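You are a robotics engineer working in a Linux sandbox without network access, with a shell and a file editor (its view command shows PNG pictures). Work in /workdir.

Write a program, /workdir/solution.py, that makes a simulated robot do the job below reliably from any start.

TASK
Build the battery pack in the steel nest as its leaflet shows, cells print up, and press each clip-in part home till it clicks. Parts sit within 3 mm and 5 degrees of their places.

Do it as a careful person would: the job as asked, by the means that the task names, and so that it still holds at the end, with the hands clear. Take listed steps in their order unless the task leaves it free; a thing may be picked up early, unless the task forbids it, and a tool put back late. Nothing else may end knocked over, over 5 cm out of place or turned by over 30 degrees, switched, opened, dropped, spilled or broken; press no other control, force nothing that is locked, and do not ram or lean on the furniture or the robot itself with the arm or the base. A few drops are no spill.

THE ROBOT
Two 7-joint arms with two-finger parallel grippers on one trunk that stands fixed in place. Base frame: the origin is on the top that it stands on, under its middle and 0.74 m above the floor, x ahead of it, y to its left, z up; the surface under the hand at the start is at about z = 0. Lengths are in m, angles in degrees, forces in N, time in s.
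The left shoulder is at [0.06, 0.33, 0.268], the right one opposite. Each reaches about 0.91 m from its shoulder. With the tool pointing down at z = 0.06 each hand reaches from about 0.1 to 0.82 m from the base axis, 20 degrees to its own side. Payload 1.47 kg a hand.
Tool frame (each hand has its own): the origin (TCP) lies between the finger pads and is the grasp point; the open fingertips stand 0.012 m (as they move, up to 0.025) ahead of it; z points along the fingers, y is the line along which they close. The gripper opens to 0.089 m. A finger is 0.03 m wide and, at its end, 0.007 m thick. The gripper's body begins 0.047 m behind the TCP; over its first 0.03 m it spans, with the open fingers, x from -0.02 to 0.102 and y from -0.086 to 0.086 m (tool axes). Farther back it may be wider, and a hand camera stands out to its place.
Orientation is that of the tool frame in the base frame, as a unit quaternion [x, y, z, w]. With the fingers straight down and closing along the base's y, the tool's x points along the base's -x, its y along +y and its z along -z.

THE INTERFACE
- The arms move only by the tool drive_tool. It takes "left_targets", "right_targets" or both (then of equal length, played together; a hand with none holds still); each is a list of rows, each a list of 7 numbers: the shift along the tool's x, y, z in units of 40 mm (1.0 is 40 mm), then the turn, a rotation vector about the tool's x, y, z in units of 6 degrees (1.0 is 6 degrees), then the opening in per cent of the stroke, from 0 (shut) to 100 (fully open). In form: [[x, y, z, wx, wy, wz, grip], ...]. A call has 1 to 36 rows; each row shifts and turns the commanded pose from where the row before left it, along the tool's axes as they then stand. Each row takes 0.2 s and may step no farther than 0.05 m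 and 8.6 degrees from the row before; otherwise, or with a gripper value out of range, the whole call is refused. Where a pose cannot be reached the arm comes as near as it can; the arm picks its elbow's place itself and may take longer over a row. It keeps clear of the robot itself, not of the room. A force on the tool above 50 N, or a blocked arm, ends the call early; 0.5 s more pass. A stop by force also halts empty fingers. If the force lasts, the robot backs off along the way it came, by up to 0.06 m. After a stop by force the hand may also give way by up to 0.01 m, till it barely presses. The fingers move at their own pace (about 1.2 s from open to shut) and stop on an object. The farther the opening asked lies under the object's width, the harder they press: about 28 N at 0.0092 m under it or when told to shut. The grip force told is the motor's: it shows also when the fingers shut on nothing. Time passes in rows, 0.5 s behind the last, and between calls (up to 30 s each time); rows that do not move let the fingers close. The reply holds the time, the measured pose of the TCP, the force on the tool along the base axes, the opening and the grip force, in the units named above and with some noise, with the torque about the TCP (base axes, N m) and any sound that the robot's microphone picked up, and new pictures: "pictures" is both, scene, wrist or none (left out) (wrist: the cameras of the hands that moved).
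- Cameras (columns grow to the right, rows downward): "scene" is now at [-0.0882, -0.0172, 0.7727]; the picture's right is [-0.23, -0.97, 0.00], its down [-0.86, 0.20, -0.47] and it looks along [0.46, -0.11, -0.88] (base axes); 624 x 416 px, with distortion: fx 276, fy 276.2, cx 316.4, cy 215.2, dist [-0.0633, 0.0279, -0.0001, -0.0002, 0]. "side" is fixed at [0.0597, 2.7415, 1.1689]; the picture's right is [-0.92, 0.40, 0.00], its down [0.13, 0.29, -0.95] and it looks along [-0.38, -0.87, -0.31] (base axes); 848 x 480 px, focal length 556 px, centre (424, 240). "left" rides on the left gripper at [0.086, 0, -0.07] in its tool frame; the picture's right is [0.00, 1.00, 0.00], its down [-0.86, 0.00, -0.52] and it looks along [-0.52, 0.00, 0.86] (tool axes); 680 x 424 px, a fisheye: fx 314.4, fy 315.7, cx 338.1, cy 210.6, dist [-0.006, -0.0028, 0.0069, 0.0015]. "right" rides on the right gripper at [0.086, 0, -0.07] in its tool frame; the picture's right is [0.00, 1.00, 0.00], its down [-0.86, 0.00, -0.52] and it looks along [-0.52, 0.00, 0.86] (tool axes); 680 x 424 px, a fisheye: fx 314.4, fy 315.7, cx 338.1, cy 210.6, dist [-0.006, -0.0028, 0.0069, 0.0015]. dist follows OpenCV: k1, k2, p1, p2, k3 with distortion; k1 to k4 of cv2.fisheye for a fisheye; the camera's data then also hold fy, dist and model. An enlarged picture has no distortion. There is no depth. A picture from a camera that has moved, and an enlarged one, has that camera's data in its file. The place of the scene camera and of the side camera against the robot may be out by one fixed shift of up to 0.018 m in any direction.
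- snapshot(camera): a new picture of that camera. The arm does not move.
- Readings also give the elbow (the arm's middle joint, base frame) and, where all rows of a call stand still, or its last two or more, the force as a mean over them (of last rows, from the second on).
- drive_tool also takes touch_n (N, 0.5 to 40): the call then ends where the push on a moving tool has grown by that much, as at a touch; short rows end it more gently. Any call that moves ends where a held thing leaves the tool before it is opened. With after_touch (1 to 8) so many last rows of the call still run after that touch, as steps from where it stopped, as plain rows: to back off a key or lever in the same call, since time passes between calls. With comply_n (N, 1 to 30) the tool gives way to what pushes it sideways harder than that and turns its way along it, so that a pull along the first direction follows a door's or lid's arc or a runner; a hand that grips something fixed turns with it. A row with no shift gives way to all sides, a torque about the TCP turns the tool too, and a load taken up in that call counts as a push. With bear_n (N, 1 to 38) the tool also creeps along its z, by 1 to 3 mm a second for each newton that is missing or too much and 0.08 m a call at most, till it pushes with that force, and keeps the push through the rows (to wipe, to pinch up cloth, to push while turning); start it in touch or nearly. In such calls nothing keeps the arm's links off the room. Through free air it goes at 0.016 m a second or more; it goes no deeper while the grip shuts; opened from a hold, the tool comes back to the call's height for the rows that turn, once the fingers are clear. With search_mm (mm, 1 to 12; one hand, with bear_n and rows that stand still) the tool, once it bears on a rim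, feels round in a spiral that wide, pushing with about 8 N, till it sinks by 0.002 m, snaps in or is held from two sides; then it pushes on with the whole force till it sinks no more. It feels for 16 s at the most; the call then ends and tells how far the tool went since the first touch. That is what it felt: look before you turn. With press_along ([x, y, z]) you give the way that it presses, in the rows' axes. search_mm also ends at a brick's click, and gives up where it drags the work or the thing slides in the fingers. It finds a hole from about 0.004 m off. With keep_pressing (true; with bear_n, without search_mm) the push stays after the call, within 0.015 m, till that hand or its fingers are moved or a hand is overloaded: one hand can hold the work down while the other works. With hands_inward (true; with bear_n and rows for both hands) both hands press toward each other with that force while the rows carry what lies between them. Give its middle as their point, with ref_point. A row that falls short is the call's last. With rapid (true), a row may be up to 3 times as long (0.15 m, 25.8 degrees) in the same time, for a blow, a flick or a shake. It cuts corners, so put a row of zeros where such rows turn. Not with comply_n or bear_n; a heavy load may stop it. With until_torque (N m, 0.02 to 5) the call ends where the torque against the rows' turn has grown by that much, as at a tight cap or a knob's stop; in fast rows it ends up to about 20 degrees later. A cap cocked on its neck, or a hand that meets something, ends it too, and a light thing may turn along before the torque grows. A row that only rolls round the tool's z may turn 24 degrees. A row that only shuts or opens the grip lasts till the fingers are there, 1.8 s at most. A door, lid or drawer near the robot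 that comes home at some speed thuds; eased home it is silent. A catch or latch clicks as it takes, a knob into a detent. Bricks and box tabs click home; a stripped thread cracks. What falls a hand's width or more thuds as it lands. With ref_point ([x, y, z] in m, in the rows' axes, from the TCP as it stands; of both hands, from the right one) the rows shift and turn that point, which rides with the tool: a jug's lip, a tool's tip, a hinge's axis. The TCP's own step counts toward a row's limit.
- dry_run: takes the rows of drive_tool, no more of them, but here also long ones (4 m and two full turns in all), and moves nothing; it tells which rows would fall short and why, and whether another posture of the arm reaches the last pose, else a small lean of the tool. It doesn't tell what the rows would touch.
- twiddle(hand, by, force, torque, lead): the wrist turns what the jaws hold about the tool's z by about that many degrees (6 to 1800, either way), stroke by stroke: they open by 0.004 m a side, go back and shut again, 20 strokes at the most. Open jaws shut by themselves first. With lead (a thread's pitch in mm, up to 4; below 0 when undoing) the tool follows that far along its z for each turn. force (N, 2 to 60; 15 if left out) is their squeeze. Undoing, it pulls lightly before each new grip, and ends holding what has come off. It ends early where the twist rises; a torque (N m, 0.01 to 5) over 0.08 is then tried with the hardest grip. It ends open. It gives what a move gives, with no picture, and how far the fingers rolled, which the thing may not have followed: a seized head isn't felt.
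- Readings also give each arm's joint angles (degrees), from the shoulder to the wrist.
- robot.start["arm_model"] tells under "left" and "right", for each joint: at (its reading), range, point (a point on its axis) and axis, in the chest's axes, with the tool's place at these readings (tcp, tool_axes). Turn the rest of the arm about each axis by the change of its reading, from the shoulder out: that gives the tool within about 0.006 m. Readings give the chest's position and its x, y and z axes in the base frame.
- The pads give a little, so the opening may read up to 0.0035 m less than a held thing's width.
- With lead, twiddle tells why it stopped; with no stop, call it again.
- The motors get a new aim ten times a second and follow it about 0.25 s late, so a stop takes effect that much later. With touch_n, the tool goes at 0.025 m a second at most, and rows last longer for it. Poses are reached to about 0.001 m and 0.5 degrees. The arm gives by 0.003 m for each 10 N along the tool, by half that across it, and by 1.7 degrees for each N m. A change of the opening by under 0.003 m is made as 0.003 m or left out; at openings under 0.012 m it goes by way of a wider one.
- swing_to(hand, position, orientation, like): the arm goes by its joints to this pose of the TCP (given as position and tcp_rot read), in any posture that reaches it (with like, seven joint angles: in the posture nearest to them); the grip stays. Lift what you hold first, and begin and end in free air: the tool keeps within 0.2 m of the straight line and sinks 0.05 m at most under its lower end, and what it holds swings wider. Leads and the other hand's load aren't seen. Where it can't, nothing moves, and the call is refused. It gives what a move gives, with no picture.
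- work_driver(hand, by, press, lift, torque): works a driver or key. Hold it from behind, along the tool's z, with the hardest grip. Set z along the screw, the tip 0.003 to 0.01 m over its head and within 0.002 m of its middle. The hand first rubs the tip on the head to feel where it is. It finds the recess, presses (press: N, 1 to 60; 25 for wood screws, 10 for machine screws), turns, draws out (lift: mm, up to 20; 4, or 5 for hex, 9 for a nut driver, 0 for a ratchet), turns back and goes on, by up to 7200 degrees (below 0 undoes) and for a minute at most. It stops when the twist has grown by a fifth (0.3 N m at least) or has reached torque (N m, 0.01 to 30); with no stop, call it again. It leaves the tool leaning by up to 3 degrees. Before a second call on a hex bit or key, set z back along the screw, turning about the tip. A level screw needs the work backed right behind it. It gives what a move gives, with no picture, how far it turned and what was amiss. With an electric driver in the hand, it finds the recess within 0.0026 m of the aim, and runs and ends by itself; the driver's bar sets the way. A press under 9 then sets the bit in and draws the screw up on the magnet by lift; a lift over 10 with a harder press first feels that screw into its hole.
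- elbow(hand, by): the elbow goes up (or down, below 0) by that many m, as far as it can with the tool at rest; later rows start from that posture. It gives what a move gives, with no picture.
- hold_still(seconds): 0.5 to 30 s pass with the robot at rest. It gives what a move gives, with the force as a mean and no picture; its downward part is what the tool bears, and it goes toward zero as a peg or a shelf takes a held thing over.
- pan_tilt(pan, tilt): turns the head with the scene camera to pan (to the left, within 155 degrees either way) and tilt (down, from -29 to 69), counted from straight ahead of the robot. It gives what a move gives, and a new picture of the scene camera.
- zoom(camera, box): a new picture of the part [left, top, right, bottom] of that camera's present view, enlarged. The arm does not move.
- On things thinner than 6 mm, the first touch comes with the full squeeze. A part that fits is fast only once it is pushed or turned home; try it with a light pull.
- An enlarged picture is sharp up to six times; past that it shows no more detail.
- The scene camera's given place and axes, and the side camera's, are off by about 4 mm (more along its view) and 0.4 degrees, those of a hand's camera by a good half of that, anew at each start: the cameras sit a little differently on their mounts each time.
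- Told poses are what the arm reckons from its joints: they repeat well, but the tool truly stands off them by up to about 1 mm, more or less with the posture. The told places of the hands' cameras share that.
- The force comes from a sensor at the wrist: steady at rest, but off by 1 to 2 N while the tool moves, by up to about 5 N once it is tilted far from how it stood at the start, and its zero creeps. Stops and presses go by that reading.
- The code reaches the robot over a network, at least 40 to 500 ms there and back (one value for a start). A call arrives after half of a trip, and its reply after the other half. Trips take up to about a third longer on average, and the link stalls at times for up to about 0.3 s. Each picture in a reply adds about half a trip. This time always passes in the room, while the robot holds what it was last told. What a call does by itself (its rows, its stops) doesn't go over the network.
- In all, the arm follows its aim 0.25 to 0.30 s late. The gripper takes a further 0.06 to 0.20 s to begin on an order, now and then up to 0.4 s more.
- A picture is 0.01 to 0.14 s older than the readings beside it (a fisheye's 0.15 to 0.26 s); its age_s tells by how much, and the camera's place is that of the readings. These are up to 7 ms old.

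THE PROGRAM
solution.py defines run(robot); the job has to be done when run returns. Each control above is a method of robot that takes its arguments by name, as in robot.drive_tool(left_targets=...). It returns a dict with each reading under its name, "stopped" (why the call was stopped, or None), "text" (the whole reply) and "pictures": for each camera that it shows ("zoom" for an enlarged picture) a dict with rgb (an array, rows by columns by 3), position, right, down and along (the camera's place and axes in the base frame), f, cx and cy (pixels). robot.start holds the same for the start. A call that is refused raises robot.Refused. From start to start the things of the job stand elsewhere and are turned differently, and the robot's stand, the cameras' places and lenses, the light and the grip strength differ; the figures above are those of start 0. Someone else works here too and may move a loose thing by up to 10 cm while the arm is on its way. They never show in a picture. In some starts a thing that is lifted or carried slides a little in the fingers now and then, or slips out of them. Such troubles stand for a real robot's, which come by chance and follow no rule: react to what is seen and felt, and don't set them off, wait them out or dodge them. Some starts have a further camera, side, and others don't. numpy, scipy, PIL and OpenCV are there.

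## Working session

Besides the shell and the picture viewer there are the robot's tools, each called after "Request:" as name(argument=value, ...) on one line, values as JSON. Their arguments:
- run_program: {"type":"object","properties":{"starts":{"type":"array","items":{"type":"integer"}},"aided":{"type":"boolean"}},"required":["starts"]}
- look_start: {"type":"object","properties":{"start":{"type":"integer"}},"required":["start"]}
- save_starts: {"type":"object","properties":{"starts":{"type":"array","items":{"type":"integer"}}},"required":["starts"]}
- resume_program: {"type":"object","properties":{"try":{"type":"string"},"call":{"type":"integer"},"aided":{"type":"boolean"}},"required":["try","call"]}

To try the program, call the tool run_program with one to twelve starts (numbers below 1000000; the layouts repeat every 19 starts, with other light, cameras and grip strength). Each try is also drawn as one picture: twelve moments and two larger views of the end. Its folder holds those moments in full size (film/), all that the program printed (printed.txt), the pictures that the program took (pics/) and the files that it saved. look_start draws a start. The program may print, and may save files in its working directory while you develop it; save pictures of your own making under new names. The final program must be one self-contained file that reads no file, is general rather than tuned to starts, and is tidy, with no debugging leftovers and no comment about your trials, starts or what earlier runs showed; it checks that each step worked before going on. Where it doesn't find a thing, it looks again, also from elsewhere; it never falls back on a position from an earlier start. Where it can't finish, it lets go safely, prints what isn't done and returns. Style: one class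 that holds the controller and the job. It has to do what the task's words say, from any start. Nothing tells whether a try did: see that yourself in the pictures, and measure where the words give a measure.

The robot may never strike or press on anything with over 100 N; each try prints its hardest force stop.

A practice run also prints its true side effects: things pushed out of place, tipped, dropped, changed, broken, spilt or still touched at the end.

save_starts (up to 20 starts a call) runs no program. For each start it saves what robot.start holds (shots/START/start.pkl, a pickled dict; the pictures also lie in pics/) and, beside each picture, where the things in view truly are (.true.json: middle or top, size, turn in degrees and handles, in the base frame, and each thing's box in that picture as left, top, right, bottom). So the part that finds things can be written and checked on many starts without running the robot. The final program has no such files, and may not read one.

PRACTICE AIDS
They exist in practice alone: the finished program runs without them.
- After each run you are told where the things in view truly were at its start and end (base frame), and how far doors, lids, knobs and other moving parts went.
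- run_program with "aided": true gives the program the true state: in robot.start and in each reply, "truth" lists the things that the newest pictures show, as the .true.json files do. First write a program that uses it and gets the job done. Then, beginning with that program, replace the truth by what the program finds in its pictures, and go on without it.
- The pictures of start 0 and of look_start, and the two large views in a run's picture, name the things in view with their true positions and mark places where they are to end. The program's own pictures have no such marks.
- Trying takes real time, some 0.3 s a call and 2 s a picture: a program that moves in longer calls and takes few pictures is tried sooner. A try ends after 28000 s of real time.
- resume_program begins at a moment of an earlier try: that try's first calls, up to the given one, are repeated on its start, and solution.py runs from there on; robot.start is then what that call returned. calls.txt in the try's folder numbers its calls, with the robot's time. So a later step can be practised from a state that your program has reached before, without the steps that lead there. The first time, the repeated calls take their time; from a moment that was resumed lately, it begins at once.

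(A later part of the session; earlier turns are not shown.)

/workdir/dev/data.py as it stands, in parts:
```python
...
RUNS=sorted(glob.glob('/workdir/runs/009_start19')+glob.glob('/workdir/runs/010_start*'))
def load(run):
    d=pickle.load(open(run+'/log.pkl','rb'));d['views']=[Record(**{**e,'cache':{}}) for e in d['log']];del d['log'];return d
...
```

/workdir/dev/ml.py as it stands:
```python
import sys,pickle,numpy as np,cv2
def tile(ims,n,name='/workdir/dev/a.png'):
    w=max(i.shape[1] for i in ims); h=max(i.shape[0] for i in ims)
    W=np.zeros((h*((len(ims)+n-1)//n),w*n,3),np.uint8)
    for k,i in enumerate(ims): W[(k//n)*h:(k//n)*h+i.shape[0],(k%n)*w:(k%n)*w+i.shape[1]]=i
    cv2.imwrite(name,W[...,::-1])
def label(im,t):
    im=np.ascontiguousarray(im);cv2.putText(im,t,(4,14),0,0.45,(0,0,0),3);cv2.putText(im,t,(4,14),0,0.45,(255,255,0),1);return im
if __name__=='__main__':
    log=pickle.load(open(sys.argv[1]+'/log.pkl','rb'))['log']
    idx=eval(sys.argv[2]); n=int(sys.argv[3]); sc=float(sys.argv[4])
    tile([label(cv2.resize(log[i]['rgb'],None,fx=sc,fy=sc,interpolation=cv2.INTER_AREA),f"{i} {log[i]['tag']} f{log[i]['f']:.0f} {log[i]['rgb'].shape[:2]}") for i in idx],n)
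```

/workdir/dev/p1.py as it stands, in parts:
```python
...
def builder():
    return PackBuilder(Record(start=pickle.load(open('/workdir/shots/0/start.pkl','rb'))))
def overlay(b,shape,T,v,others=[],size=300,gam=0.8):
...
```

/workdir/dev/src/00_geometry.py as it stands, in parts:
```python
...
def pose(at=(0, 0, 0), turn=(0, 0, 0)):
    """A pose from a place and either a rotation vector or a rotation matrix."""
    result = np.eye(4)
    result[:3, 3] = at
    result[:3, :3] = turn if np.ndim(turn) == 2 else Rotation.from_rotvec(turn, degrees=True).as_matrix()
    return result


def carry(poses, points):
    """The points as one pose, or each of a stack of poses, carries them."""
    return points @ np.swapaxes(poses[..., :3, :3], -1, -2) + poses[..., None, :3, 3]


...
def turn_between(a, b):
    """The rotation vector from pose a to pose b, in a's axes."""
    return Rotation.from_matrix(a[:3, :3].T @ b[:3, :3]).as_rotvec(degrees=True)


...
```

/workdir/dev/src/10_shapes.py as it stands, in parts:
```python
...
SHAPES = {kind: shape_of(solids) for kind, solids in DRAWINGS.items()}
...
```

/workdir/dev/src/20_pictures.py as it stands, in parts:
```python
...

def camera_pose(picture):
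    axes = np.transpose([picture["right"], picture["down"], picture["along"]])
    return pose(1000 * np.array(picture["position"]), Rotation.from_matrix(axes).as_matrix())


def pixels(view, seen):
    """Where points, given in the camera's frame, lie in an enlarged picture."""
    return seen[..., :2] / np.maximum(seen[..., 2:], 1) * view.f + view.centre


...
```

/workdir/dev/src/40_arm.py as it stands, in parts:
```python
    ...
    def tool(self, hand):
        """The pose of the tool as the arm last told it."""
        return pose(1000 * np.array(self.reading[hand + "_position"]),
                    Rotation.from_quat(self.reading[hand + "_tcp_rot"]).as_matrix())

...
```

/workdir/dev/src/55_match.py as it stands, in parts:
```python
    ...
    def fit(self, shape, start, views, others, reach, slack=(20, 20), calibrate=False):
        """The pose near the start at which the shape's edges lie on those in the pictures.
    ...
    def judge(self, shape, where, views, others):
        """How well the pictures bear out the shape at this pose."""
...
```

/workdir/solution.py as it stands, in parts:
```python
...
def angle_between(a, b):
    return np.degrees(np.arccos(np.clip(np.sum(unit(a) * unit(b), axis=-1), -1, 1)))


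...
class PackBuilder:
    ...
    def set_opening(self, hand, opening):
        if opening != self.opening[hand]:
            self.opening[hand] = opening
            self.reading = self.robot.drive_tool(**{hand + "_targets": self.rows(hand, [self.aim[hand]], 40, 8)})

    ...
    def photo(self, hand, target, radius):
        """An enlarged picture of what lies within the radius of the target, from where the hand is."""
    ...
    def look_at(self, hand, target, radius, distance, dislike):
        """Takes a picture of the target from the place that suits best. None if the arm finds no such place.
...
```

```bash
cd /workdir; cat dev/src/50_camera.py dev/src/55_match.py; cat dev/data.py dev/p1.py dev/t_collect.py
```

```text
    # ------------------------------------------------------------------------ taking pictures

    def camera(self, view):
        return view.told @ self.correction.get(view.hand, np.eye(4))

    def photo(self, hand, target, radius):
        """An enlarged picture of what lies within the radius of the target, from where the hand is."""
        self.reading = self.robot.hold_still(seconds=0.5)
        lens = self.robot.start["pictures"][hand]
        seen = carry(inv(self.tool(hand) @ self.mount[hand]), target[None])[0]
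        height, width = lens["rgb"].shape[:2]
        half = lens["f"] * max(np.arctan(radius / norm(seen)), np.radians(9))
        middle = [lens["cx"], lens["cy"]] + lens["f"] * np.radians(angle_between(seen, Z)) * unit(seen[:2])
        middle = np.clip(middle, 20, [width - 20, height - 20])
        box = np.clip([middle - half, middle + half], 0, [width, height])
        picture = self.robot.zoom(camera=hand, box=box.ravel().tolist())["pictures"]["zoom"]
        told = camera_pose(picture)
        return Record(hand=hand, rgb=picture["rgb"], f=picture["f"], centre=np.array([picture["cx"], picture["cy"]]) - 0.5,
                      told=told, tool=told @ inv(self.mount[hand]), opening=self.gap(hand), cache={})

    def look_at(self, hand, target, radius, distance, dislike):
        """Takes a picture of the target from the place that suits best. None if the arm finds no such place.

        dislike gives a cost for each camera pose of a stack.
        """
        self.take_over(hand)
        self.set_opening(hand, FULL_OPENING)
        raised = np.clip(np.degrees(np.arctan(radius / distance)) - 7, 0, 17)
        sights = [(0, 0)] + list(itertools.product(range(0, 360, 30), (18, 34, 50)))
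        cameras = np.array([pose(target, bearing * Z) @ pose(turn=slant * Y) @ pose(distance * Z, roll * Z)
                            @ POINTING_DOWN @ pose(turn=-raised * X)
                            for bearing, slant in sights for roll in range(0, 360, 45)])
        tools = cameras @ inv(self.mount[hand])
        points = carry(tools, np.concatenate([HAND_BODY_POINTS, wire_points(finger_solids(FULL_OPENING), 15)]))
        room = (points[..., 2] - self.relief(15, columns=True)(points)).min(1)
        outside = (points[..., 2] - self.relief(10, outskirts=True)(points)).min(1) < 0
        sight_lines = target + np.linspace(0.2, 0.9, 20)[:, None] * (cameras[:, None, :3, 3] - target)
        blind = (sight_lines[..., 2] < self.relief(5, columns=True)(sight_lines)).any(1)
        lean = angle_between(tools[:, :3, 2], -Z)
        usable = np.flatnonzero((room > 30) & (lean < 70))
        joints, cost = self.postures(hand, tools[usable])
        cost += (dislike(cameras) + 6 * blind + 6 * outside + (lean / 70) ** 2)[usable]
        cost += np.abs(joints - self.joints(hand)).max(1) / 120
        for k in np.argsort(cost)[:12]:
            if np.isfinite(cost[k]) and self.travel(hand, tools[usable[k]], joints[k]):
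                return self.photo(hand, target, radius)
        return None

    # --------------------------------------------------------- matching drawings to pictures

    def screens(self, view, others):
        """The planes of all that can hide something in this picture: the hand and the other solids."""
        return planes_of(placed(finger_solids(view.opening) + HAND_BODY[:1], view.tool) + others)

    def in_sight(self, shape, where, view, screens, points):
        """Which of these points of a shape at this pose the picture shows."""
        camera, world = self.camera(view), carry(where, points)
        eye = carry(inv(where), camera[None, :3, 3])[0]
        shown = in_picture(view, pixels(view, carry(inv(camera), world)))
        shown[shown] = ~hidden(shape.planes, points[shown], eye)
        shown[shown] = ~hidden(screens, world[shown] + 1.5 * unit(camera[:3, 3] - world[shown]), camera[:3, 3])
        return shown

    def trace(self, shape, where, view, shown, step):
        """Compares the shape's edges with a picture, in steps of about the given length.

        Gives the steps in colour that lie across each edge point, how the point moves with the
        shape's and with the camera's pose, and what weight it deserves.
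        """
        into_camera = inv(self.camera(view)) @ where
        points, facing, silhouette = outline_seen(shape.edges, inv(into_camera)[:3, 3])
        use = np.flatnonzero(facing & shown)
        if len(use) < 8:
            return None
        seen = carry(into_camera, points[use])
        at = pixels(view, seen)
        along = pixels(view, seen + 0.1 * shape.edges.along[use] @ into_camera[:3, :3].T) - at
        normals = unit(along[:, ::-1] * [1, -1])
        pixel_step = max(0.7, step * view.f / np.median(seen[:, 2]))
        offsets, strengths = edges_across(view, at, normals, pixel_step)
        slope = np.c_[normals, -np.sum(normals * seen[:, :2], axis=1) / seen[:, 2]] * view.f / seen[:, 2:] / pixel_step
        own = slope @ into_camera[:3, :3]
        return Record(offsets=offsets, strengths=strengths, at=at,
                      by_pose=np.c_[own, np.radians(np.cross(points[use] - shape.middle, own))],
                      by_camera=-np.c_[slope, np.radians(np.cross(seen, slope))],
                      weight=np.where(silhouette[use], 1, 0.6) * np.clip(norm(along, axis=1) * seen[:, 2] / view.f / 0.1, 0, 1))

    def fit(self, shape, start, views, others, reach, slack=(20, 20), calibrate=False):
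        """The pose near the start at which the shape's edges lie on those in the pictures.

        reach is how far the edges may be off, slack how far the pose is expected to be (mm,
        degrees). With calibrate, the camera's place on its hand is corrected along with it.
        """
        where, centre = start, pose(shape.middle)
        screens = [self.screens(view, others) for view in views]
        firmness = np.repeat([*slack, 4, 0.4] if calibrate else [*slack, 1e-4, 1e-4], 3) ** -2.0
        moved = np.zeros(12)
        finest = max(0.1, shape.size / 900)
        steps = np.geomspace(max(reach / 3, finest), finest, int(np.log2(max(reach / 3 / finest, 1))) + 2)
        for step in np.r_[steps[0], steps]:
            traces = [self.trace(shape, where, view, self.in_sight(shape, where, view, planes, shape.edges.points), step)
                      for view, planes in zip(views, screens)]
            traces = [t for t in traces if t]
            if not traces:
                break
            slopes = np.vstack([np.c_[t.by_pose, t.by_camera] for t in traces])
            offsets, strengths, weight = (np.concatenate([getattr(t, key) for t in traces]) for key in ("offsets", "strengths", "weight"))
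            change = np.zeros(12)
            for width in np.geomspace(3, 1, 7):
                share = strengths * np.exp(-0.5 * ((offsets - (slopes @ change)[:, None]) / width) ** 2)
                total = share.sum(1)
                trust = 0.15 * weight * total / (total + 0.2) / width ** 2
                aimed = np.sum(share * offsets, axis=1) / (total + 1e-9)
                change = np.linalg.solve(slopes.T @ (trust[:, None] * slopes) + np.diag(firmness),
                                         slopes.T @ (trust * aimed) - firmness * moved)
            moved += change
            where = where @ centre @ pose(change[:3], change[3:6]) @ inv(centre)
            if calibrate:
                hand = views[0].hand
                self.correction[hand] = self.correction.get(hand, np.eye(4)) @ pose(change[6:9], change[9:])
        return where

    def judge(self, shape, where, views, others):
        """How well the pictures bear out the shape at this pose."""
        support, weight = [np.zeros(0)], [np.zeros(0)]
        agreement, area, colours = [np.zeros(0)], [np.zeros(0)], [np.zeros(0, str)]
        for view in views:
            screens, faces = self.screens(view, others), shape.faces
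            trace = self.trace(shape, where, view, self.in_sight(shape, where, view, screens, shape.edges.points), shape.size / 300)
            if trace:
                support.append(np.max(trace.strengths * np.exp(-0.5 * (trace.offsets / 1.3) ** 2), axis=1))
                weight.append(trace.weight)
            into_camera = inv(self.camera(view)) @ where
            facing = np.sum(unit(inv(into_camera)[:3, 3] - faces.points) * faces.normals, axis=1)
            use = np.flatnonzero((facing > 0.2) & self.in_sight(shape, where, view, screens, faces.points))
            if len(use):
                tones = read_off(softened(view, 1.5), pixels(view, carry(into_camera, faces.points[use]))[None])[0]
                agreement.append(self.likeness(view.hand, tones, faces.colours[use]))
                area.append(faces.areas[use] * facing[use])
                colours.append(faces.colours[use])
        support, weight, agreement, area, colours = map(np.concatenate, (support, weight, agreement, area, colours))
        by_colour = {c: (area[colours == c].sum(), np.average(agreement[colours == c], weights=area[colours == c])) for c in set(colours)}
        return Record(pose=where, edges=support @ weight / (weight.sum() + 1), colour=agreement @ area / (area.sum() + 1),
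                      evidence=(support - 0.3) @ weight / (120 * len(views)), by_colour=by_colour)

    def flattened(self, view, centre, half, cell):
        """The picture as it falls on the level plane through the centre, and which cells of that it covers."""
        steps = cell * np.arange(-half, half + 1)
        seen = carry(inv(self.camera(view)), centre + np.dstack([*np.meshgrid(steps, steps), np.zeros((len(steps),) * 2)]))
        at = pixels(view, seen)
        return read_off(softened(view, 0.45 * cell * view.f / seen[half, half, 2]), at), in_picture(view, at) & (seen[..., 2] > 1)

    def search(self, shape, views, centre, span, turns, floors, cell=None):
        """Tries the shape in all the turns, resting at each of the heights, within the span of the centre.

        Gives the best score and pose for each turn, the best first.
        """
        cell = cell or shape.size / 22
        reach, rim = int(np.ceil(span / cell)), int((0.75 * shape.size + 15) / cell)
        rests = np.array([-carry(turns, shape.corners)[..., 2].min(1) + floor for floor in floors]).ravel()
        tries = shifted(np.tile(turns, (len(floors), 1, 1)), centre * [1, 1, 0] + rests[:, None] * Z)
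        middle = np.array([*centre[:2], np.median(rests)])
        edges, faces = (np.linspace(0, len(s.points) - 1, n).astype(int) for s, n in ((shape.edges, 150), (shape.faces, 70)))
        points = np.vstack([shape.edges.points[edges], shape.faces.points[faces]])
        first, second = (np.vstack([n[edges], shape.faces.normals[faces]]) for n in (shape.edges.first, shape.edges.second))
        sights = unit(lattice(*[(-1, -0.35, 0.35, 1)] * 3))
        shown = np.array([~hidden(shape.planes, points, shape.middle + 400 * sight) for sight in sights])
        colours, colour_index = np.unique(shape.faces.colours[faces], return_inverse=True)
        scores = np.zeros((len(tries), 2 * reach + 1, 2 * reach + 1), np.float32)
        for view in views:
            image, covered = self.flattened(view, middle, reach + rim, cell)
            maps = edge_maps(image) + [self.likeness(view.hand, image, np.array(c)) for c in colours]
            windows = np.lib.stride_tricks.sliding_window_view(np.where(covered, maps, 0.15).astype(np.float32), scores.shape[1:], (1, 2))
            eye, world = self.camera(view)[:3, 3], carry(tries, points)
            cast, ahead = (eye[:2] + (p - eye)[..., :2] * (middle[2] - eye[2]) / (p - eye)[..., 2:]
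                           for p in (world, carry(tries, shape.edges.points[edges] + shape.edges.along[edges])))
            along = ahead - cast[:, :len(edges)]
            layer = np.c_[np.round(np.arctan2(along[..., 0], -along[..., 1]) * 8 / np.pi).astype(int) % 8,
                          np.tile(8 + colour_index, (len(tries), 1))]
            at = np.clip(np.round((cast - middle[:2]) / cell).astype(int) + rim, 0, 2 * rim)
            sight = unit(carry(inv(tries), eye[None])[:, 0] - shape.middle)
            facing = sight @ first.T, sight @ second.T
            weight = shown[np.argmax(sight @ sights.T, axis=1)] * (np.maximum(*facing) > 0.1) * np.where(facing[0] * facing[1] < 0, 1, 0.4)
            weight[:, :len(edges)] *= np.minimum(norm(along, axis=2), 1)
            weight[:, len(edges):] *= np.maximum(facing[0][:, len(edges):], 0) * shape.faces.areas[faces]
            for group, share in ((slice(len(edges)), 0.7), (slice(len(edges), None), 0.3)):
                weight[:, group] *= share / len(views) / (weight[:, group].sum(1, keepdims=True) + 1e-6)
            for k, w in enumerate(weight.astype(np.float32)):
                use = np.flatnonzero(w)
                scores[k] += np.tensordot(w[use], windows[layer[k, use], at[k, use, 1], at[k, use, 0]], 1)
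        row, column = np.unravel_index(scores.reshape(len(tries), -1).argmax(1), scores.shape[1:])
        best = scores.max((1, 2))
        order = np.argsort(-best)
        return best[order], shifted(tries, cell * np.c_[column - reach, row - reach, 0 * row])[order]

import sys,pickle,glob,numpy as np,cv2
sys.path.insert(0,'/workdir/dev')
from ml import tile,label
from types import SimpleNamespace as Record
RUNS=sorted(glob.glob('/workdir/runs/009_start19')+glob.glob('/workdir/runs/010_start*'))
def load(run):
    d=pickle.load(open(run+'/log.pkl','rb'));d['views']=[Record(**{**e,'cache':{}}) for e in d['log']];del d['log'];return d
def source(*nums):
    return ''.join(open(f).read() for f in sorted(glob.glob('/workdir/dev/src/*.py')) if not nums or f.split('/')[-1][:2] in nums)
from data import *
import time
exec(source('00','10','20','30','40','50','55'))
np.set_printoptions(suppress=True,linewidth=200,precision=2)
def likeness(self,hand,tones,colours): return np.full(tones.shape[:-1],0.5,np.float32)
PackBuilder.likeness=likeness
def builder():
    return PackBuilder(Record(start=pickle.load(open('/workdir/shots/0/start.pkl','rb'))))
def overlay(b,shape,T,v,others=[],size=300,gam=0.8):
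    tr=b.trace(shape,T,v,b.in_sight(shape,T,v,b.screens(v,others),shape.edges.points),shape.size/300)
    im=(255*(v.rgb/255.)**gam).astype(np.uint8)
    if tr is None: return cv2.resize(im,(size,size))
    c=(tr.at.min(0)+tr.at.max(0))/2;h=(tr.at.max(0)-tr.at.min(0)).max()/2*1.15;sc=size/2/h
    im=cv2.warpAffine(im,np.array([[sc,0,size/2-sc*c[0]],[0,sc,size/2-sc*c[1]]]),(size,size),flags=cv2.INTER_AREA)
    sup=np.max(tr.strengths*np.exp(-0.5*(tr.offsets/1.3)**2),1)
    for q,s in zip((tr.at-c)*sc+size/2,sup): cv2.circle(im,(int(q[0]*16),int(q[1]*16)),12,(0,255,255) if s>0.25 else (255,0,255),-1,cv2.LINE_AA,4)
    return im
if __name__=='__main__':
  out={}
  for run in RUNS:
    d=load(run);V=d['views'];b=builder();b.nest=d['nest']
    t=time.time();N=b.fit(SHAPES['nest'],b.nest,V[9:13],[],8,calibrate=True);b.nest=N;b.table=N[2,3]-8
    j=b.judge(SHAPES['nest'],N,V[9:13],[]);C=b.correction['right']
    print(run[-7:],N[:3,3],turn_between(d['nest'],N),'cam',C[:3,3],turn_between(np.eye(4),C),round(j.edges,2),round(time.time()-t,1))
    out[run]=dict(nest=N,cal=C)
  pickle.dump(out,open('/workdir/dev/cal.pkl','wb'))
def run(robot):
    import pickle,time
    t0=time.time()
    b=PackBuilder(robot);h='right';log=[];truth={}
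    def note(r):
        for t in r.get('truth') or []:
            if isinstance(t,dict) and 'centre' in t: truth[(t['name'],tuple(t['centre']))]=t
    note(robot.start)
    class R:
        Refused=robot.Refused;start=robot.start
        def __getattr__(s,n):
            def f(**k):
                r=getattr(robot,n)(**k)
                if n=='zoom': note(r)
                return r
            return f
    b.robot=R()
    slant=lambda c: angle_between(c[:,:3,3]-tgt,Z)
    def add(tag,v):
        if v is None: print('no view',tag);return
        log.append(dict(vars(v),tag=tag,target=tgt))
    for y in (-150,-480,180):
        tgt=np.array([300.,y,0]);add('wide',b.look_at(h,tgt,330,560,lambda c:(slant(c)/20)**2))
    n=[t for t in truth.values() if t['name']=='protection board'][0]
    b.nest=pose((*(1000*np.array(n['centre'][:2])-[177,-160]),8),-90*Z)
    for x,y in ((-240,-120),(-240,140),(0,140),(240,140),(240,-120),(0,-120)):
        tgt=carry(b.nest,np.array([[x,y,0.]]))[0];add('tile',b.look_at(h,tgt,175,420,lambda c:(slant(c)/20)**2))
    tgt=b.nest[:3,3]+15*Z;prev=[]
    for k in range(4):
        def dis(c):
            d=((slant(c)-25)/20)**2
            for p in prev: d=d+3*np.maximum(0,1-angle_between(c[:,:3,0],p[:3,0])/80)+2*np.maximum(0,1-angle_between(c[:,:3,3]-tgt,p[:3,3]-tgt)/35)
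            return d
        v=b.look_at(h,tgt,100,(200,270)[k%2],dis);add('nest',v);prev.append(v.told)
    names={'pack chassis':'chassis','pack cell':'cell','pack cover':'cover'}
    items=[(names.get(t['name'],t['name']),1000*np.array(t['centre'])) for t in truth.values()]
    items=[i for i in items if i[0] in DRAWINGS and i[0]!='nest']
    items.sort(key=lambda i:np.arctan2(i[1][1]+330,i[1][0]-60),reverse=True)
    for kind,tgt in items:
        size=shape_of(DRAWINGS[kind]).size;prev=[]
        for k in range(2):
            def dis(c):
                d=((slant(c)-30)/15)**2
                for p in prev: d=d+6*np.maximum(0,1-angle_between(c[:,:3,3]-tgt,p[:3,3]-tgt)/60)
                return d
            v=b.look_at(h,tgt,size/2+18,max(185,size*1.45),dis);add(kind,v)
            if v: prev.append(v.told)
    pickle.dump(dict(log=log,truth=list(truth.values()),nest=b.nest),open('log.pkl','wb'))
    print(len(items),'parts',len(log),'views',round(time.time()-t0),'s')
```

```bash
cd /workdir; cat dev/ml.py; python3 dev/ml.py runs/010_start30 "range(33)" 7 0.4; ls start0/pics shots | head -40
```

```text
import sys,pickle,numpy as np,cv2
def tile(ims,n,name='/workdir/dev/a.png'):
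    w=max(i.shape[1] for i in ims); h=max(i.shape[0] for i in ims)
    W=np.zeros((h*((len(ims)+n-1)//n),w*n,3),np.uint8)
    for k,i in enumerate(ims): W[(k//n)*h:(k//n)*h+i.shape[0],(k%n)*w:(k%n)*w+i.shape[1]]=i
    cv2.imwrite(name,W[...,::-1])
def label(im,t):
    im=np.ascontiguousarray(im);cv2.putText(im,t,(4,14),0,0.45,(0,0,0),3);cv2.putText(im,t,(4,14),0,0.45,(255,255,0),1);return im
if __name__=='__main__':
    log=pickle.load(open(sys.argv[1]+'/log.pkl','rb'))['log']
    idx=eval(sys.argv[2]); n=int(sys.argv[3]); sc=float(sys.argv[4])
    tile([label(cv2.resize(log[i]['rgb'],None,fx=sc,fy=sc,interpolation=cv2.INTER_AREA),f"{i} {log[i]['tag']} f{log[i]['f']:.0f} {log[i]['rgb'].shape[:2]}") for i in idx],n)
shots:
0
1
10
11
12
13
14
15
16
17
18
2
3
4
5
6
7
8
9

start0/pics:
000_left.json
000_left.png
000_right.json
000_right.png
000_scene.json
000_scene.png
000_side.json
000_side.png
```

View /workdir/dev/a.png

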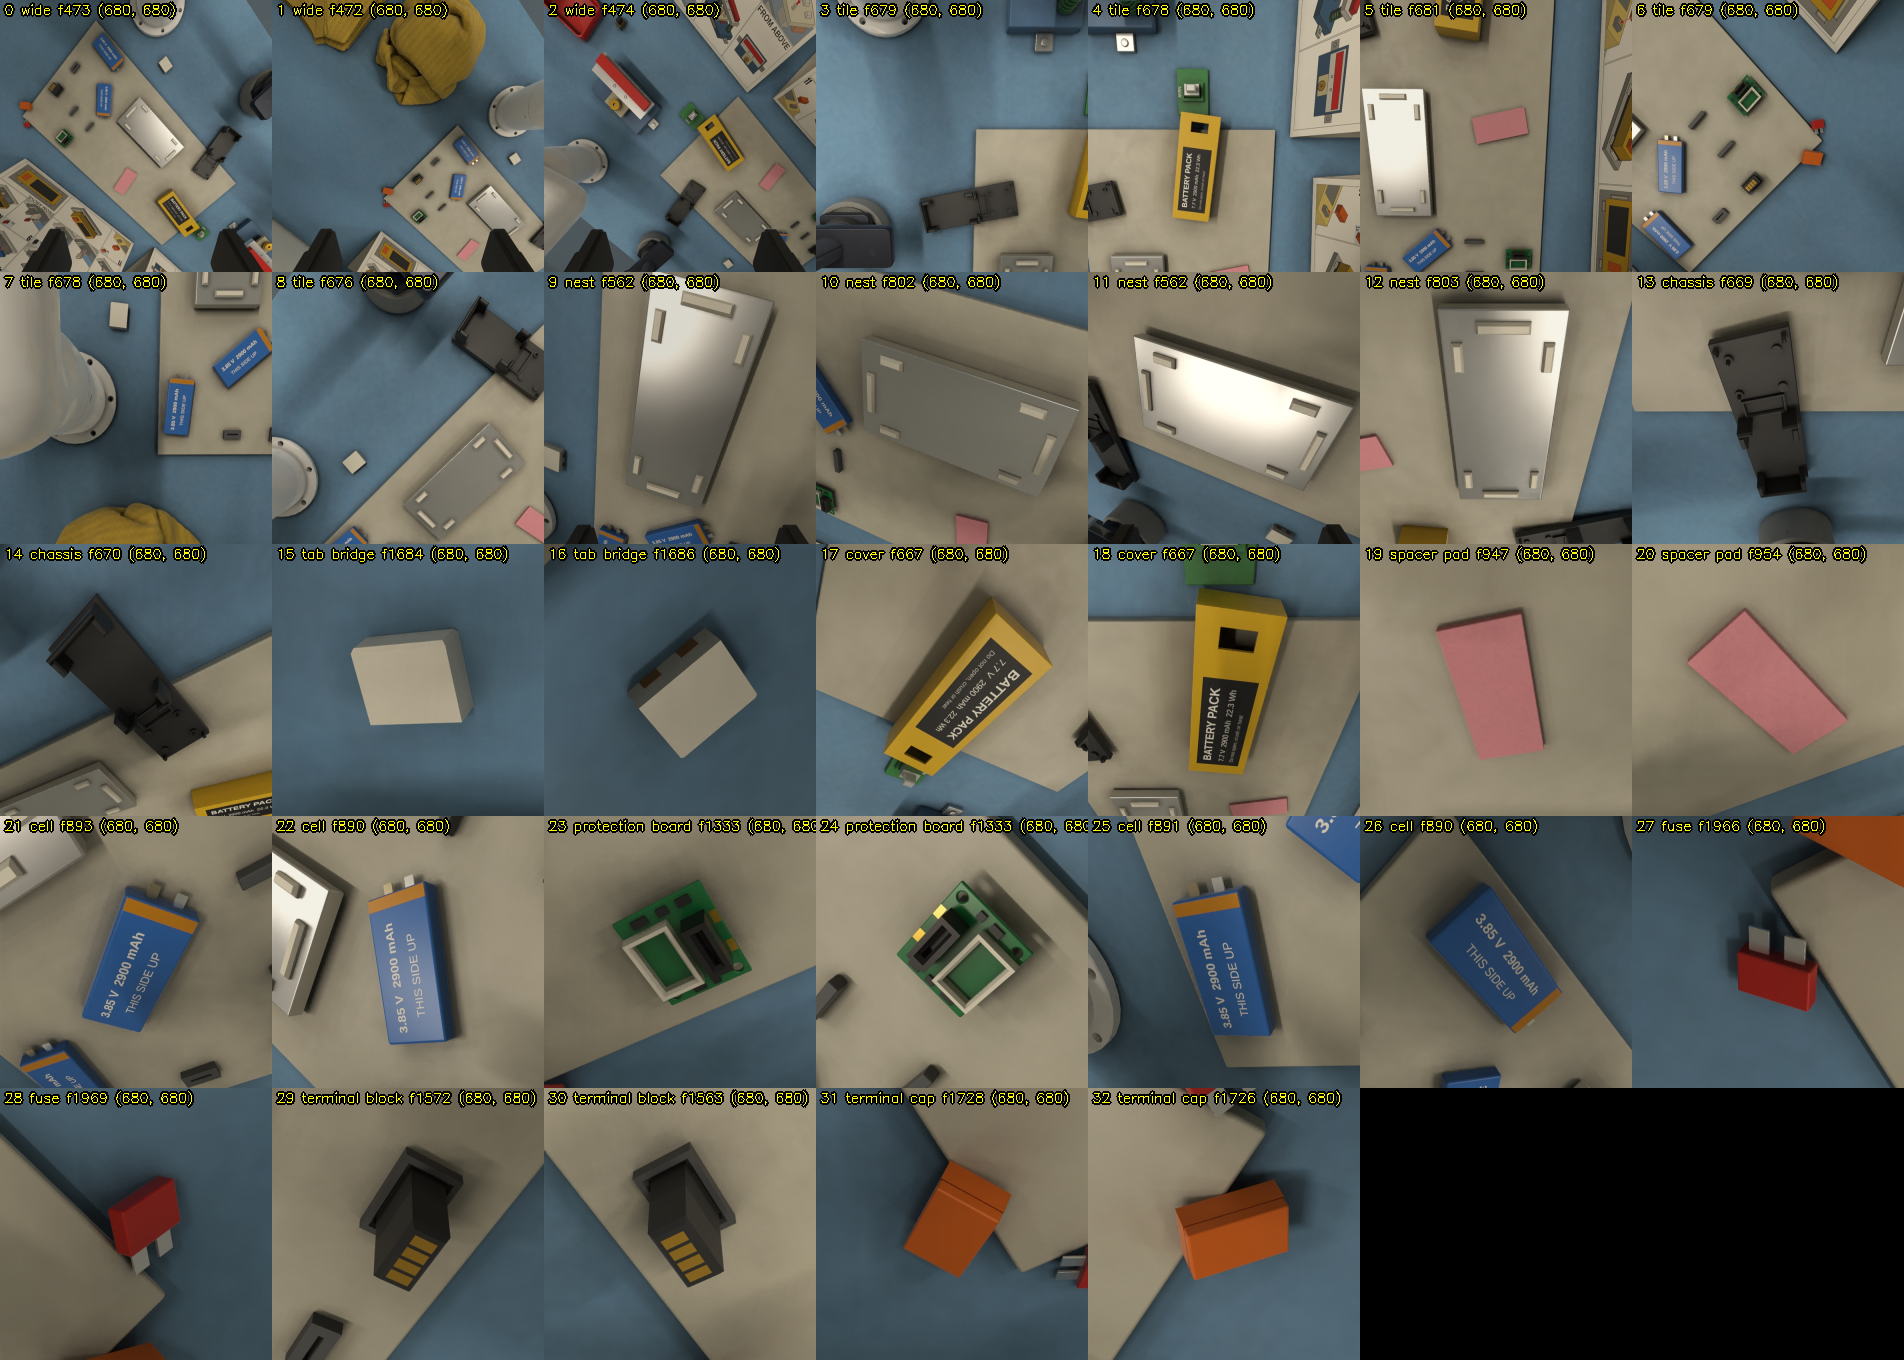

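```bash
cd /workdir/dev; python3 - <<'E'
import re
s=open('src/55_match.py').read()
s=s.replace("def fit(self, shape, start, views, others, reach, slack=(20, 20), calibrate=False):","def fit(self, shape, start, views, others, reach, slack=FREE, calibrate=False):")
s=s.replace("""reach is how far the edges may be off, slack how far the pose is expected to be (mm,
        degrees). With calibrate, the camera's place on its hand is corrected along with it.""","""reach is how far the edges may be off, slack how far the pose may be (three shifts, three
        turns). With calibrate, the camera's place on its hand is corrected along with it.""")
s=s.replace("firmness = np.repeat([*slack, 4, 0.4] if calibrate else [*slack, 1e-4, 1e-4], 3) ** -2.0","firmness = np.r_[slack, np.repeat([3, 0.3] if calibrate else [1e-4, 1e-4], 3)] ** -2.0")
open('src/55_match.py','w').write(s)
s=open('src/20_pictures.py').read()
s=s.replace("""

def camera_pose(picture):""","""
FREE = (20, 20, 20, 20, 20, 20)
LEVEL = (20, 20, 0.2, 0.03, 0.03, 20)


def camera_pose(picture):""",1)
open('src/20_pictures.py','w').write(s)
E
cat > p2.py <<'E'
from p1 import *
rng=np.random.default_rng(0);out={}
for run in RUNS:
    d=load(run);V=d['views'];res=[]
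    for k in range(5):
        b=builder();N0=d['nest']@pose((*rng.normal(0,3,2)*(k>0),0),rng.normal(0,1)*(k>0)*Z);b.nest=N0
        N=b.fit(SHAPES['kit'],N0,V[9:13]+V[3:9],[],10,LEVEL,calibrate=True)
        N=b.fit(SHAPES['nest'],N,V[9:13],[],3,LEVEL,calibrate=True);b.nest=N
        j=b.judge(SHAPES['nest'],N,V[9:13],[]);C=b.correction['right'];res.append(round(j.edges,2))
        if k==0: s=f"{run[-7:]} {(inv(d['nest'])@N)[:3,3]} {turn_between(d['nest'],N)} cam {C[:3,3]} {turn_between(np.eye(4),C)}";out[run]=dict(nest=N,cal=C)
    print(s,np.array(res))
pickle.dump(out,open('cal.pkl','wb'))
E
python3 p2.py
```

```text
start19 [-1.49  0.43 -1.03] [0.01 0.   0.13] cam [-2.74 -0.56  1.05] [0.03 0.13 0.56] [0.82 0.82 0.82 0.82 0.82]
start20 [-0.19  0.09 -0.12] [ 0.01 -0.01  0.19] cam [ 1.47  0.26 -2.42] [ 0.11 -0.2  -0.22] [0.83 0.83 0.83 0.83 0.83]
start21 [ 0.33  1.44 -0.34] [ 0.01 -0.03  0.14] cam [-1.09 -0.87  0.91] [ 0.09 -0.09 -0.2 ] [0.85 0.85 0.85 0.85 0.85]
start23 [-0.92  0.7  -0.76] [ 0.01 -0.    0.02] cam [-0.75  0.99 -2.53] [0.17 0.16 0.04] [0.83 0.83 0.83 0.83 0.83]
start24 [-0.35  0.92 -0.37] [-0.    0.01  0.27] cam [-0.68 -0.59 -2.65] [ 0.02  0.18 -0.  ] [0.83 0.83 0.83 0.83 0.83]
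start25 [-0.73  0.1  -0.61] [ 0.   -0.02  0.  ] cam [2.28 1.12 1.11] [ 0.18  0.02 -0.01] [0.86 0.86 0.86 0.86 0.86]
start27 [-0.35  1.09 -0.25] [ 0.01  0.   -0.11] cam [ 2.7   1.09 -0.69] [ 0.08 -0.39  0.13] [0.84 0.84 0.84 0.84 0.84]
start28 [-0.66  1.12 -0.94] [ 0.01 -0.    0.01] cam [ 0.28  0.18 -0.45] [-0.3   0.08  0.02] [0.82 0.82 0.82 0.82 0.82]
start30 [ 0.31 -1.11  0.19] [-0.02 -0.   -0.73] cam [-3.26  0.33 -2.69] [-0.27 -0.18  0.54] [0.67 0.67 0.67 0.67 0.67]
start31 [-1.05  1.23 -0.71] [ 0.02 -0.01  0.56] cam [-2.2   0.27  3.29] [-0.31  0.43 -0.52] [0.83 0.83 0.83 0.83 0.83]
start33 [ 0.16 -0.51 -1.18] [0.01 0.01 0.03] cam [-0.76  0.72 -4.95] [0.08 0.08 0.06] [0.81 0.81 0.81 0.81 0.81]
start36 [ 0.48 -0.55 -0.64] [ 0.02 -0.    0.25] cam [ 1.45  0.44 -3.46] [-0.1   0.27 -0.06] [0.84 0.84 0.84 0.84 0.84]
start37 [ 0.54  1.11 -0.22] [ 0.   -0.04 -0.22] cam [-0.87  0.3  -0.8 ] [ 0.06 -0.18  0.16] [0.83 0.83 0.83 0.83 0.83]
```

```bash
cd /workdir/dev; cat > p3.py <<'E'
from p1 import *
cal=pickle.load(open('cal.pkl','rb'));ims=[]
for run in [r for r in RUNS if r[-2:] in('30','33')]:
    d=load(run);V=d['views'];b=builder();b.nest=cal[run]['nest'];b.correction['right']=cal[run]['cal']
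    for v in V[9:13]:
        ims.append(overlay(b,SHAPES['nest'],b.nest,v,size=480))
        T=b.fit(SHAPES['nest'],b.nest,[v],[],6);print(run[-2:],(inv(b.nest)@T)[:3,3],turn_between(b.nest,T),round(b.judge(SHAPES['nest'],T,[v],[]).edges,2),v.tool[:3,3])
tile(ims,4)
E
python3 p3.py
```

```text
30 [0.06 0.68 0.68] [ 0.51 -0.02  0.05] 0.81 [ 307.48 -160.38  143.36]
30 [ 1.62  0.01 -0.24] [-0.19 -0.03 -0.07] 0.86 [234.75 -60.98 192.94]
30 [-1.19  0.71  0.99] [-0.33 -0.29  0.32] 0.87 [ 269.66 -183.29  140.18]
30 [-2.44 -0.52  1.2 ] [-0.5   0.31  0.36] 0.88 [ 270.07 -180.98  203.21]
33 [ 0.28  0.1  -0.68] [ 0.06 -0.39 -0.07] 0.79 [315.72 -65.68 143.17]
33 [-0.05  0.24 -0.22] [ 0.37 -0.21 -0.03] 0.79 [ 286.66 -162.78  190.92]
33 [ 0.02 -0.45  0.51] [-0.31 -0.03  0.04] 0.85 [224.07 -49.25 142.4 ]
33 [-0.08 -0.18 -0.31] [-0.02 -0.04  0.08] 0.89 [301.04 -11.87 195.02]
```

View /workdir/dev/a.png

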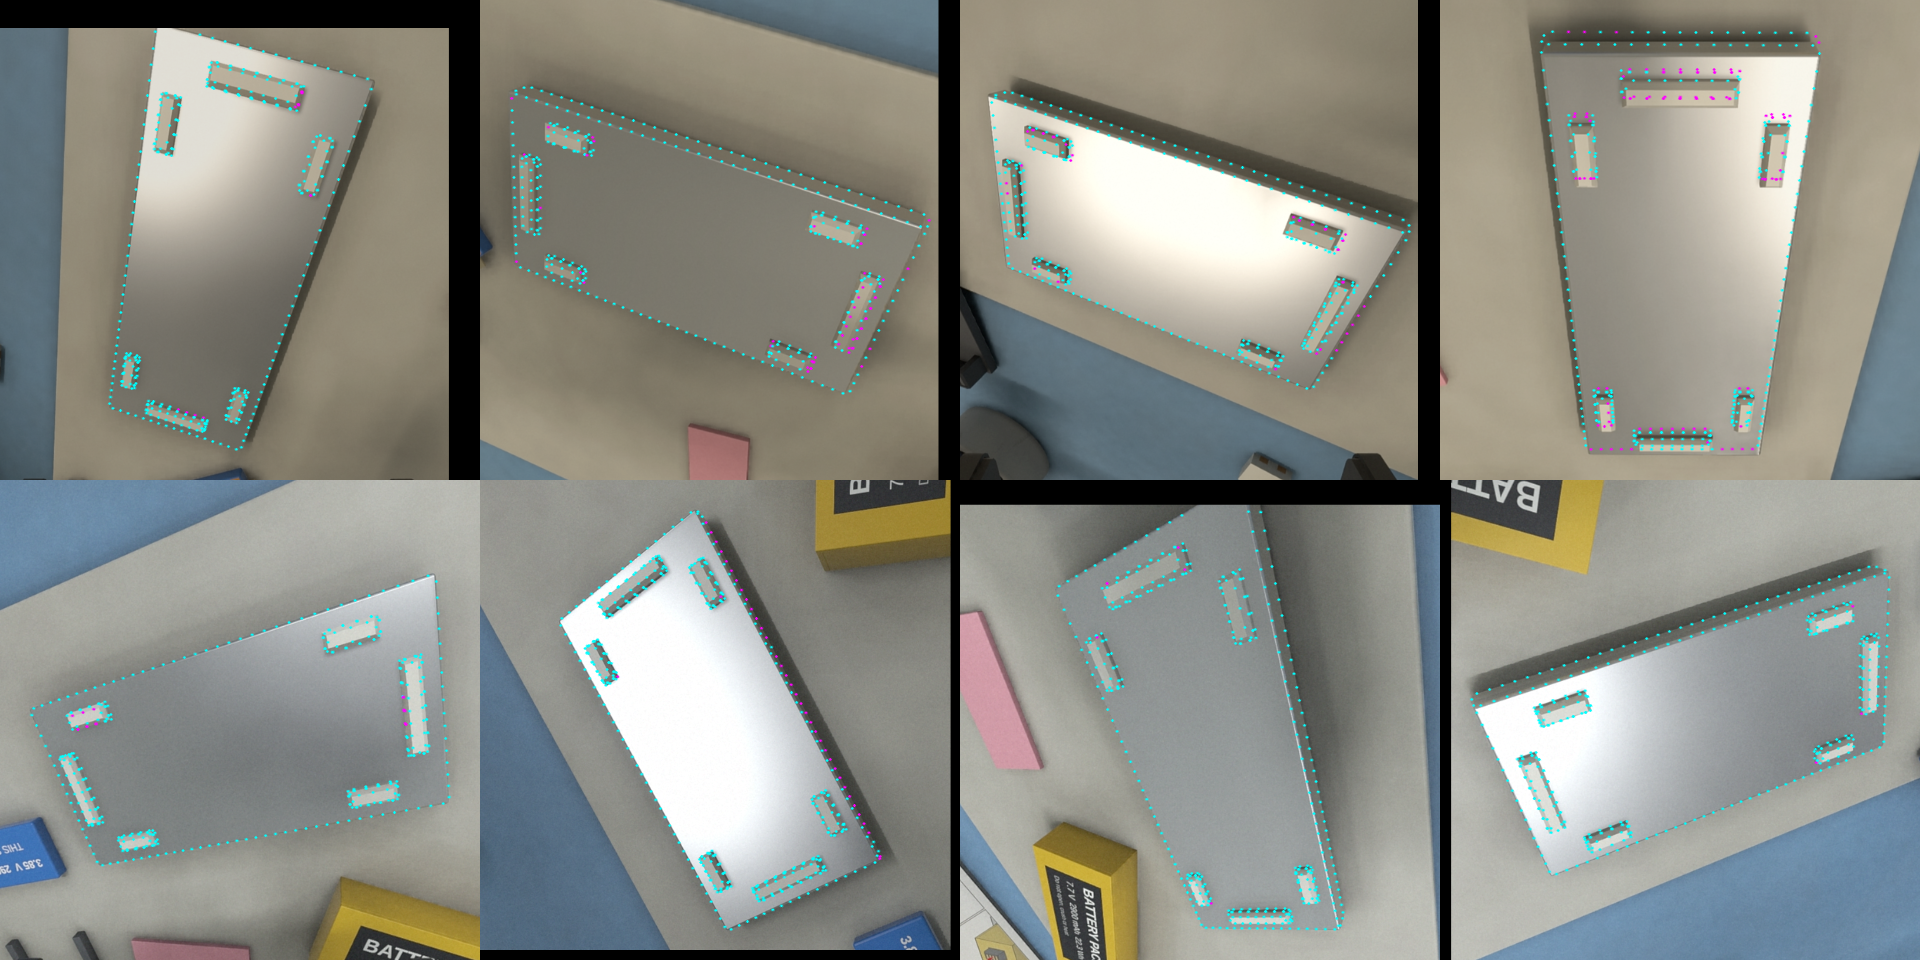

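```bash
cd /workdir/dev; cat > p2.py <<'E'
from p1 import *
from scipy.optimize import least_squares
def calibrate(self,hand,views):
    nest=SHAPES['nest'];others=[]
    self.correction[hand]=np.eye(4)
    singles=[max((self.judge(nest,self.fit(nest,self.nest,[v],others,r,(5,5,5,.5,.5,2)),[v],others) for r in (4,7,12)),key=lambda j:j.edges).pose for v in views]
    def misfit(x):
        where=self.nest@pose((x[0],x[1],0),x[2]*Z);C=pose(x[3:6],x[6:])
        return np.concatenate([(pixels(v,carry(inv(v.told@C)@where,nest.corners[:8]))-pixels(v,carry(inv(v.told)@s,nest.corners[:8]))).ravel()*250/v.f for v,s in zip(views,singles)]+[x[3:6]/3,x[6:]/0.3])
    x=least_squares(misfit,np.zeros(9),loss='soft_l1').x
    self.correction[hand]=pose(x[3:6],x[6:])
    return self.fit(nest,self.nest@pose((x[0],x[1],0),x[2]*Z),views,others,2,LEVEL,calibrate=True)
rng=np.random.default_rng(0);out={}
for run in RUNS:
    d=load(run);V=d['views'];res=[]
    for k in range(4):
        t=time.time()
        b=builder();b.nest=d['nest']@pose((*rng.normal(0,3,2)*(k>0),0),rng.normal(0,1)*(k>0)*Z)
        N=calibrate(b,'right',V[9:13]);b.nest=N
        j=b.judge(SHAPES['nest'],N,V[9:13],[]);C=b.correction['right'];res.append(round(j.edges,2))
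        if k==0: s=f"{run[-7:]} {(inv(d['nest'])@N)[:3,3]} {turn_between(d['nest'],N)} cam {C[:3,3]} {turn_between(np.eye(4),C)}";out[run]=dict(nest=N,cal=C)
    print(s,np.array(res),round(time.time()-t,1))
pickle.dump(out,open('cal.pkl','wb'))
E
python3 p2.py
```

```text
start19 [-1.44  0.47 -0.88] [ 0.   -0.    0.41] cam [-3.12 -0.36  0.95] [0.05 0.28 0.32] [0.82 0.82 0.82 0.82] 0.3
start20 [-0.19  0.09 -0.08] [ 0.01 -0.01  0.24] cam [ 1.46  0.24 -2.45] [ 0.1  -0.18 -0.26] [0.83 0.83 0.83 0.83] 0.3
start21 [ 0.33  1.45 -0.27] [ 0.01 -0.03  0.15] cam [-1.05 -0.88  0.86] [ 0.08 -0.1  -0.22] [0.85 0.85 0.85 0.85] 0.3
start23 [-0.92  0.71 -0.68] [ 0.   -0.01  0.04] cam [-0.91  1.1  -2.57] [0.19 0.2  0.03] [0.83 0.83 0.83 0.83] 0.3
start24 [-0.35  0.93 -0.31] [-0.    0.01  0.34] cam [-0.66 -0.62 -2.7 ] [ 0.01  0.19 -0.07] [0.83 0.83 0.83 0.83] 0.4
start25 [-0.73  0.1  -0.57] [ 0.   -0.02 -0.01] cam [2.32 1.11 1.08] [0.17 0.   0.  ] [0.86 0.86 0.86 0.86] 0.4
start27 [-0.35  1.1  -0.17] [ 0.01 -0.   -0.05] cam [ 2.75  1.06 -0.75] [ 0.06 -0.39  0.08] [0.84 0.84 0.84 0.84] 0.4
start28 [-0.64  1.13 -0.88] [ 0.01  0.   -0.02] cam [ 0.25  0.14 -0.5 ] [-0.32  0.07  0.05] [0.82 0.82 0.82 0.82] 0.4
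start30 [ 0.26 -1.21 -0.03] [-0.01  0.   -0.91] cam [-3.55  1.11 -2.52] [-0.06 -0.11  0.69] [0.67 0.67 0.67 0.67] 0.4
start31 [-1.03  1.26 -0.61] [ 0.01 -0.01  0.52] cam [-2.08  0.21  3.19] [-0.34  0.38 -0.49] [0.83 0.83 0.83 0.83] 0.3
start33 [ 0.19 -0.46 -1.02] [0.   0.01 0.13] cam [-1.15  1.   -5.03] [ 0.13  0.19 -0.01] [0.81 0.81 0.81 0.81] 0.4
start36 [ 0.49 -0.55 -0.58] [ 0.02 -0.01  0.32] cam [ 1.44  0.5  -3.49] [-0.1   0.29 -0.12] [0.84 0.84 0.84 0.84] 0.3
start37 [ 0.53  1.13 -0.14] [ 0.   -0.04 -0.21] cam [-0.88  0.19 -0.85] [ 0.03 -0.18  0.16] [0.83 0.83 0.83 0.83] 0.4
```

```bash
cd /workdir/dev; cat > p3.py <<'E'
from p1 import *
exec(open('p2.py').read().split('rng=')[0])
run=[r for r in RUNS if r[-2:]=='30'][0]
d=load(run);V=d['views']
for sub in ([9,10,11],[9,10,12],[9,11,12],[10,11,12]):
    b=builder();b.nest=d['nest'];N=calibrate(b,'right',[V[i] for i in sub]);C=b.correction['right']
    print(sub,(inv(d['nest'])@N)[:3,3],turn_between(d['nest'],N),C[:3,3],turn_between(np.eye(4),C),[round(b.judge(SHAPES['nest'],N,[V[i]],[]).edges,2) for i in (9,10,11,12)])
    for i in (0,1,2,3,4,5,6,7,8,9,10,11,12):
        T=b.fit(SHAPES['kit'],N,[V[i]],[],8,LEVEL) if i<9 else b.fit(SHAPES['nest'],N,[V[i]],[],6,LEVEL)
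        print(i,(inv(N)@T)[:2,3].round(1),end=' ')
    print()
E
python3 p3.py; grep -n "" /workdir/runs/010_start30/calls.txt | sed -n 38,62p | cut -c1-200
```

```text
[9, 10, 11] [ 0.1  -0.52  0.01] [-0.    0.02  0.32] [-3.42 -2.37 -3.39] [-1.07  0.34 -0.07] [np.float64(0.63), np.float64(0.86), np.float64(0.86), np.float64(0.3)]
0 [-7.2 -1.8] 1 [-10.3  -1.9] 2 [10.8 -2.6] 3 [6.1 2.7] 4 [6.3 1.3] 5 [4.5 0.4] 6 [ 3.8 -2.6] 7 [ 2.3 -0.7] 8 [1.3 2.4] 9 [0.2 0.9] 10 [ 0.  -0.1] 11 [-0.1  0.1] 12 [-3.  -2.5] 
[9, 10, 12] [-0.8  -2.09  0.02] [-0.01 -0.    0.91] [-7.5  -4.12 -3.24] [-1.04  1.12 -0.43] [np.float64(0.78), np.float64(0.64), np.float64(0.43), np.float64(0.76)]
0 [-6.  -3.3] 1 [-8.7 -7. ] 2 [12.3  5. ] 3 [4.  7.6] 4 [6.5 6. ] 5 [5.  3.2] 6 [ 5.2 -1. ] 7 [-0.  -0.7] 8 [-0.8  3.2] 9 [-0.   0.1] 10 [2.3 0.1] 11 [-1.4  2.7] 12 [-0.4 -0.2] 
[9, 11, 12] [-0.69 -0.09  0.11] [-0.01 -0.   -2.11] [ 1.5   1.88 -2.04] [ 0.43 -1.64  1.35] [np.float64(0.79), np.float64(0.24), np.float64(0.83), np.float64(0.83)]
0 [ 8.8 -1.8] 1 [ 7.  10.9] 2 [ -4.  -12.4] 3 [  3.6 -13.6] 4 [ -3.8 -13.3] 5 [-6.  -7.2] 6 [-9.2  5.5] 7 [0.4 1.5] 8 [ 5.3 -7.4] 9 [ 0.2 -0.1] 10 [ 4.3 -2.3] 11 [-0.1  0.5] 12 [-0.3 -0.2] 
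[10, 11, 12] [-0.47 -1.53  0.24] [-0.01 -0.   -0.85] [-3.24  2.79 -1.27] [ 0.29 -0.09  0.68] [np.float64(0.41), np.float64(0.62), np.float64(0.88), np.float64(0.6)]
0 [ 0.6 -5. ] 1 [-2.3  0.7] 2 [ 3.7 -1.9] 3 [ 3.2 -2.7] 4 [-0.2 -1.7] 5 [-1.4  0.2] 6 [-2.  4.] 7 [-0.4  3.2] 8 [ 1.1 -1.1] 9 [1.5 1.5] 10 [1.9 0.7] 11 [0.  0.1] 12 [-2.3 -0.6] 
38:38 51.5 s zoom
39:39 51.9 s dry_run
40:40 54.2 s drive_tool
41:41 55.4 s hold_still
42:42 55.5 s zoom
43:43 55.9 s dry_run
44:44 59.8 s drive_tool
45:45 61.0 s hold_still
46:46 61.1 s zoom
47:47 61.5 s dry_run
48:48 68.7 s drive_tool
49:49 69.8 s hold_still
50:50 70.0 s zoom
51:51 70.4 s dry_run
52:52 74.9 s drive_tool
53:53 76.1 s hold_still
54:54 76.2 s zoom
55:55 76.7 s dry_run
56:56 81.8 s drive_tool
57:57 83.0 s hold_still
58:58 83.1 s zoom
59:59 83.5 s dry_run
60:60 89.8 s drive_tool
61:61 91.0 s hold_still
62:62 91.1 s zoom
```

```bash
cd /workdir/dev; cat > t_fing.py <<'E'
def run(robot):
    import pickle
    b=PackBuilder(robot);h='right';log=[]
    n=[t for t in robot.start['truth'] if isinstance(t,dict) and t.get('name')=='protection board']
    tgt=np.array([330.,-230,0])
    b.look_at(h,tgt,330,560,lambda c:(angle_between(c[:,:3,3]-tgt,Z)/20)**2)
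    for op in (88.9,60,30,12,0):
        b.set_opening(h,op)
        for k,(c,r) in enumerate(((np.array([0,0,5.]),op/2+25),(np.array([0,op/2+3,8.]),24))):
            log.append(dict(vars(b.photo(h,carry(b.tool(h),c[None])[0],r)),tag=f'{op} {k}'))
    pickle.dump(dict(log=log),open('log.pkl','wb'))
E
cat src/*.py t_fing.py > ../solution.py
```

```text
(no output)
```

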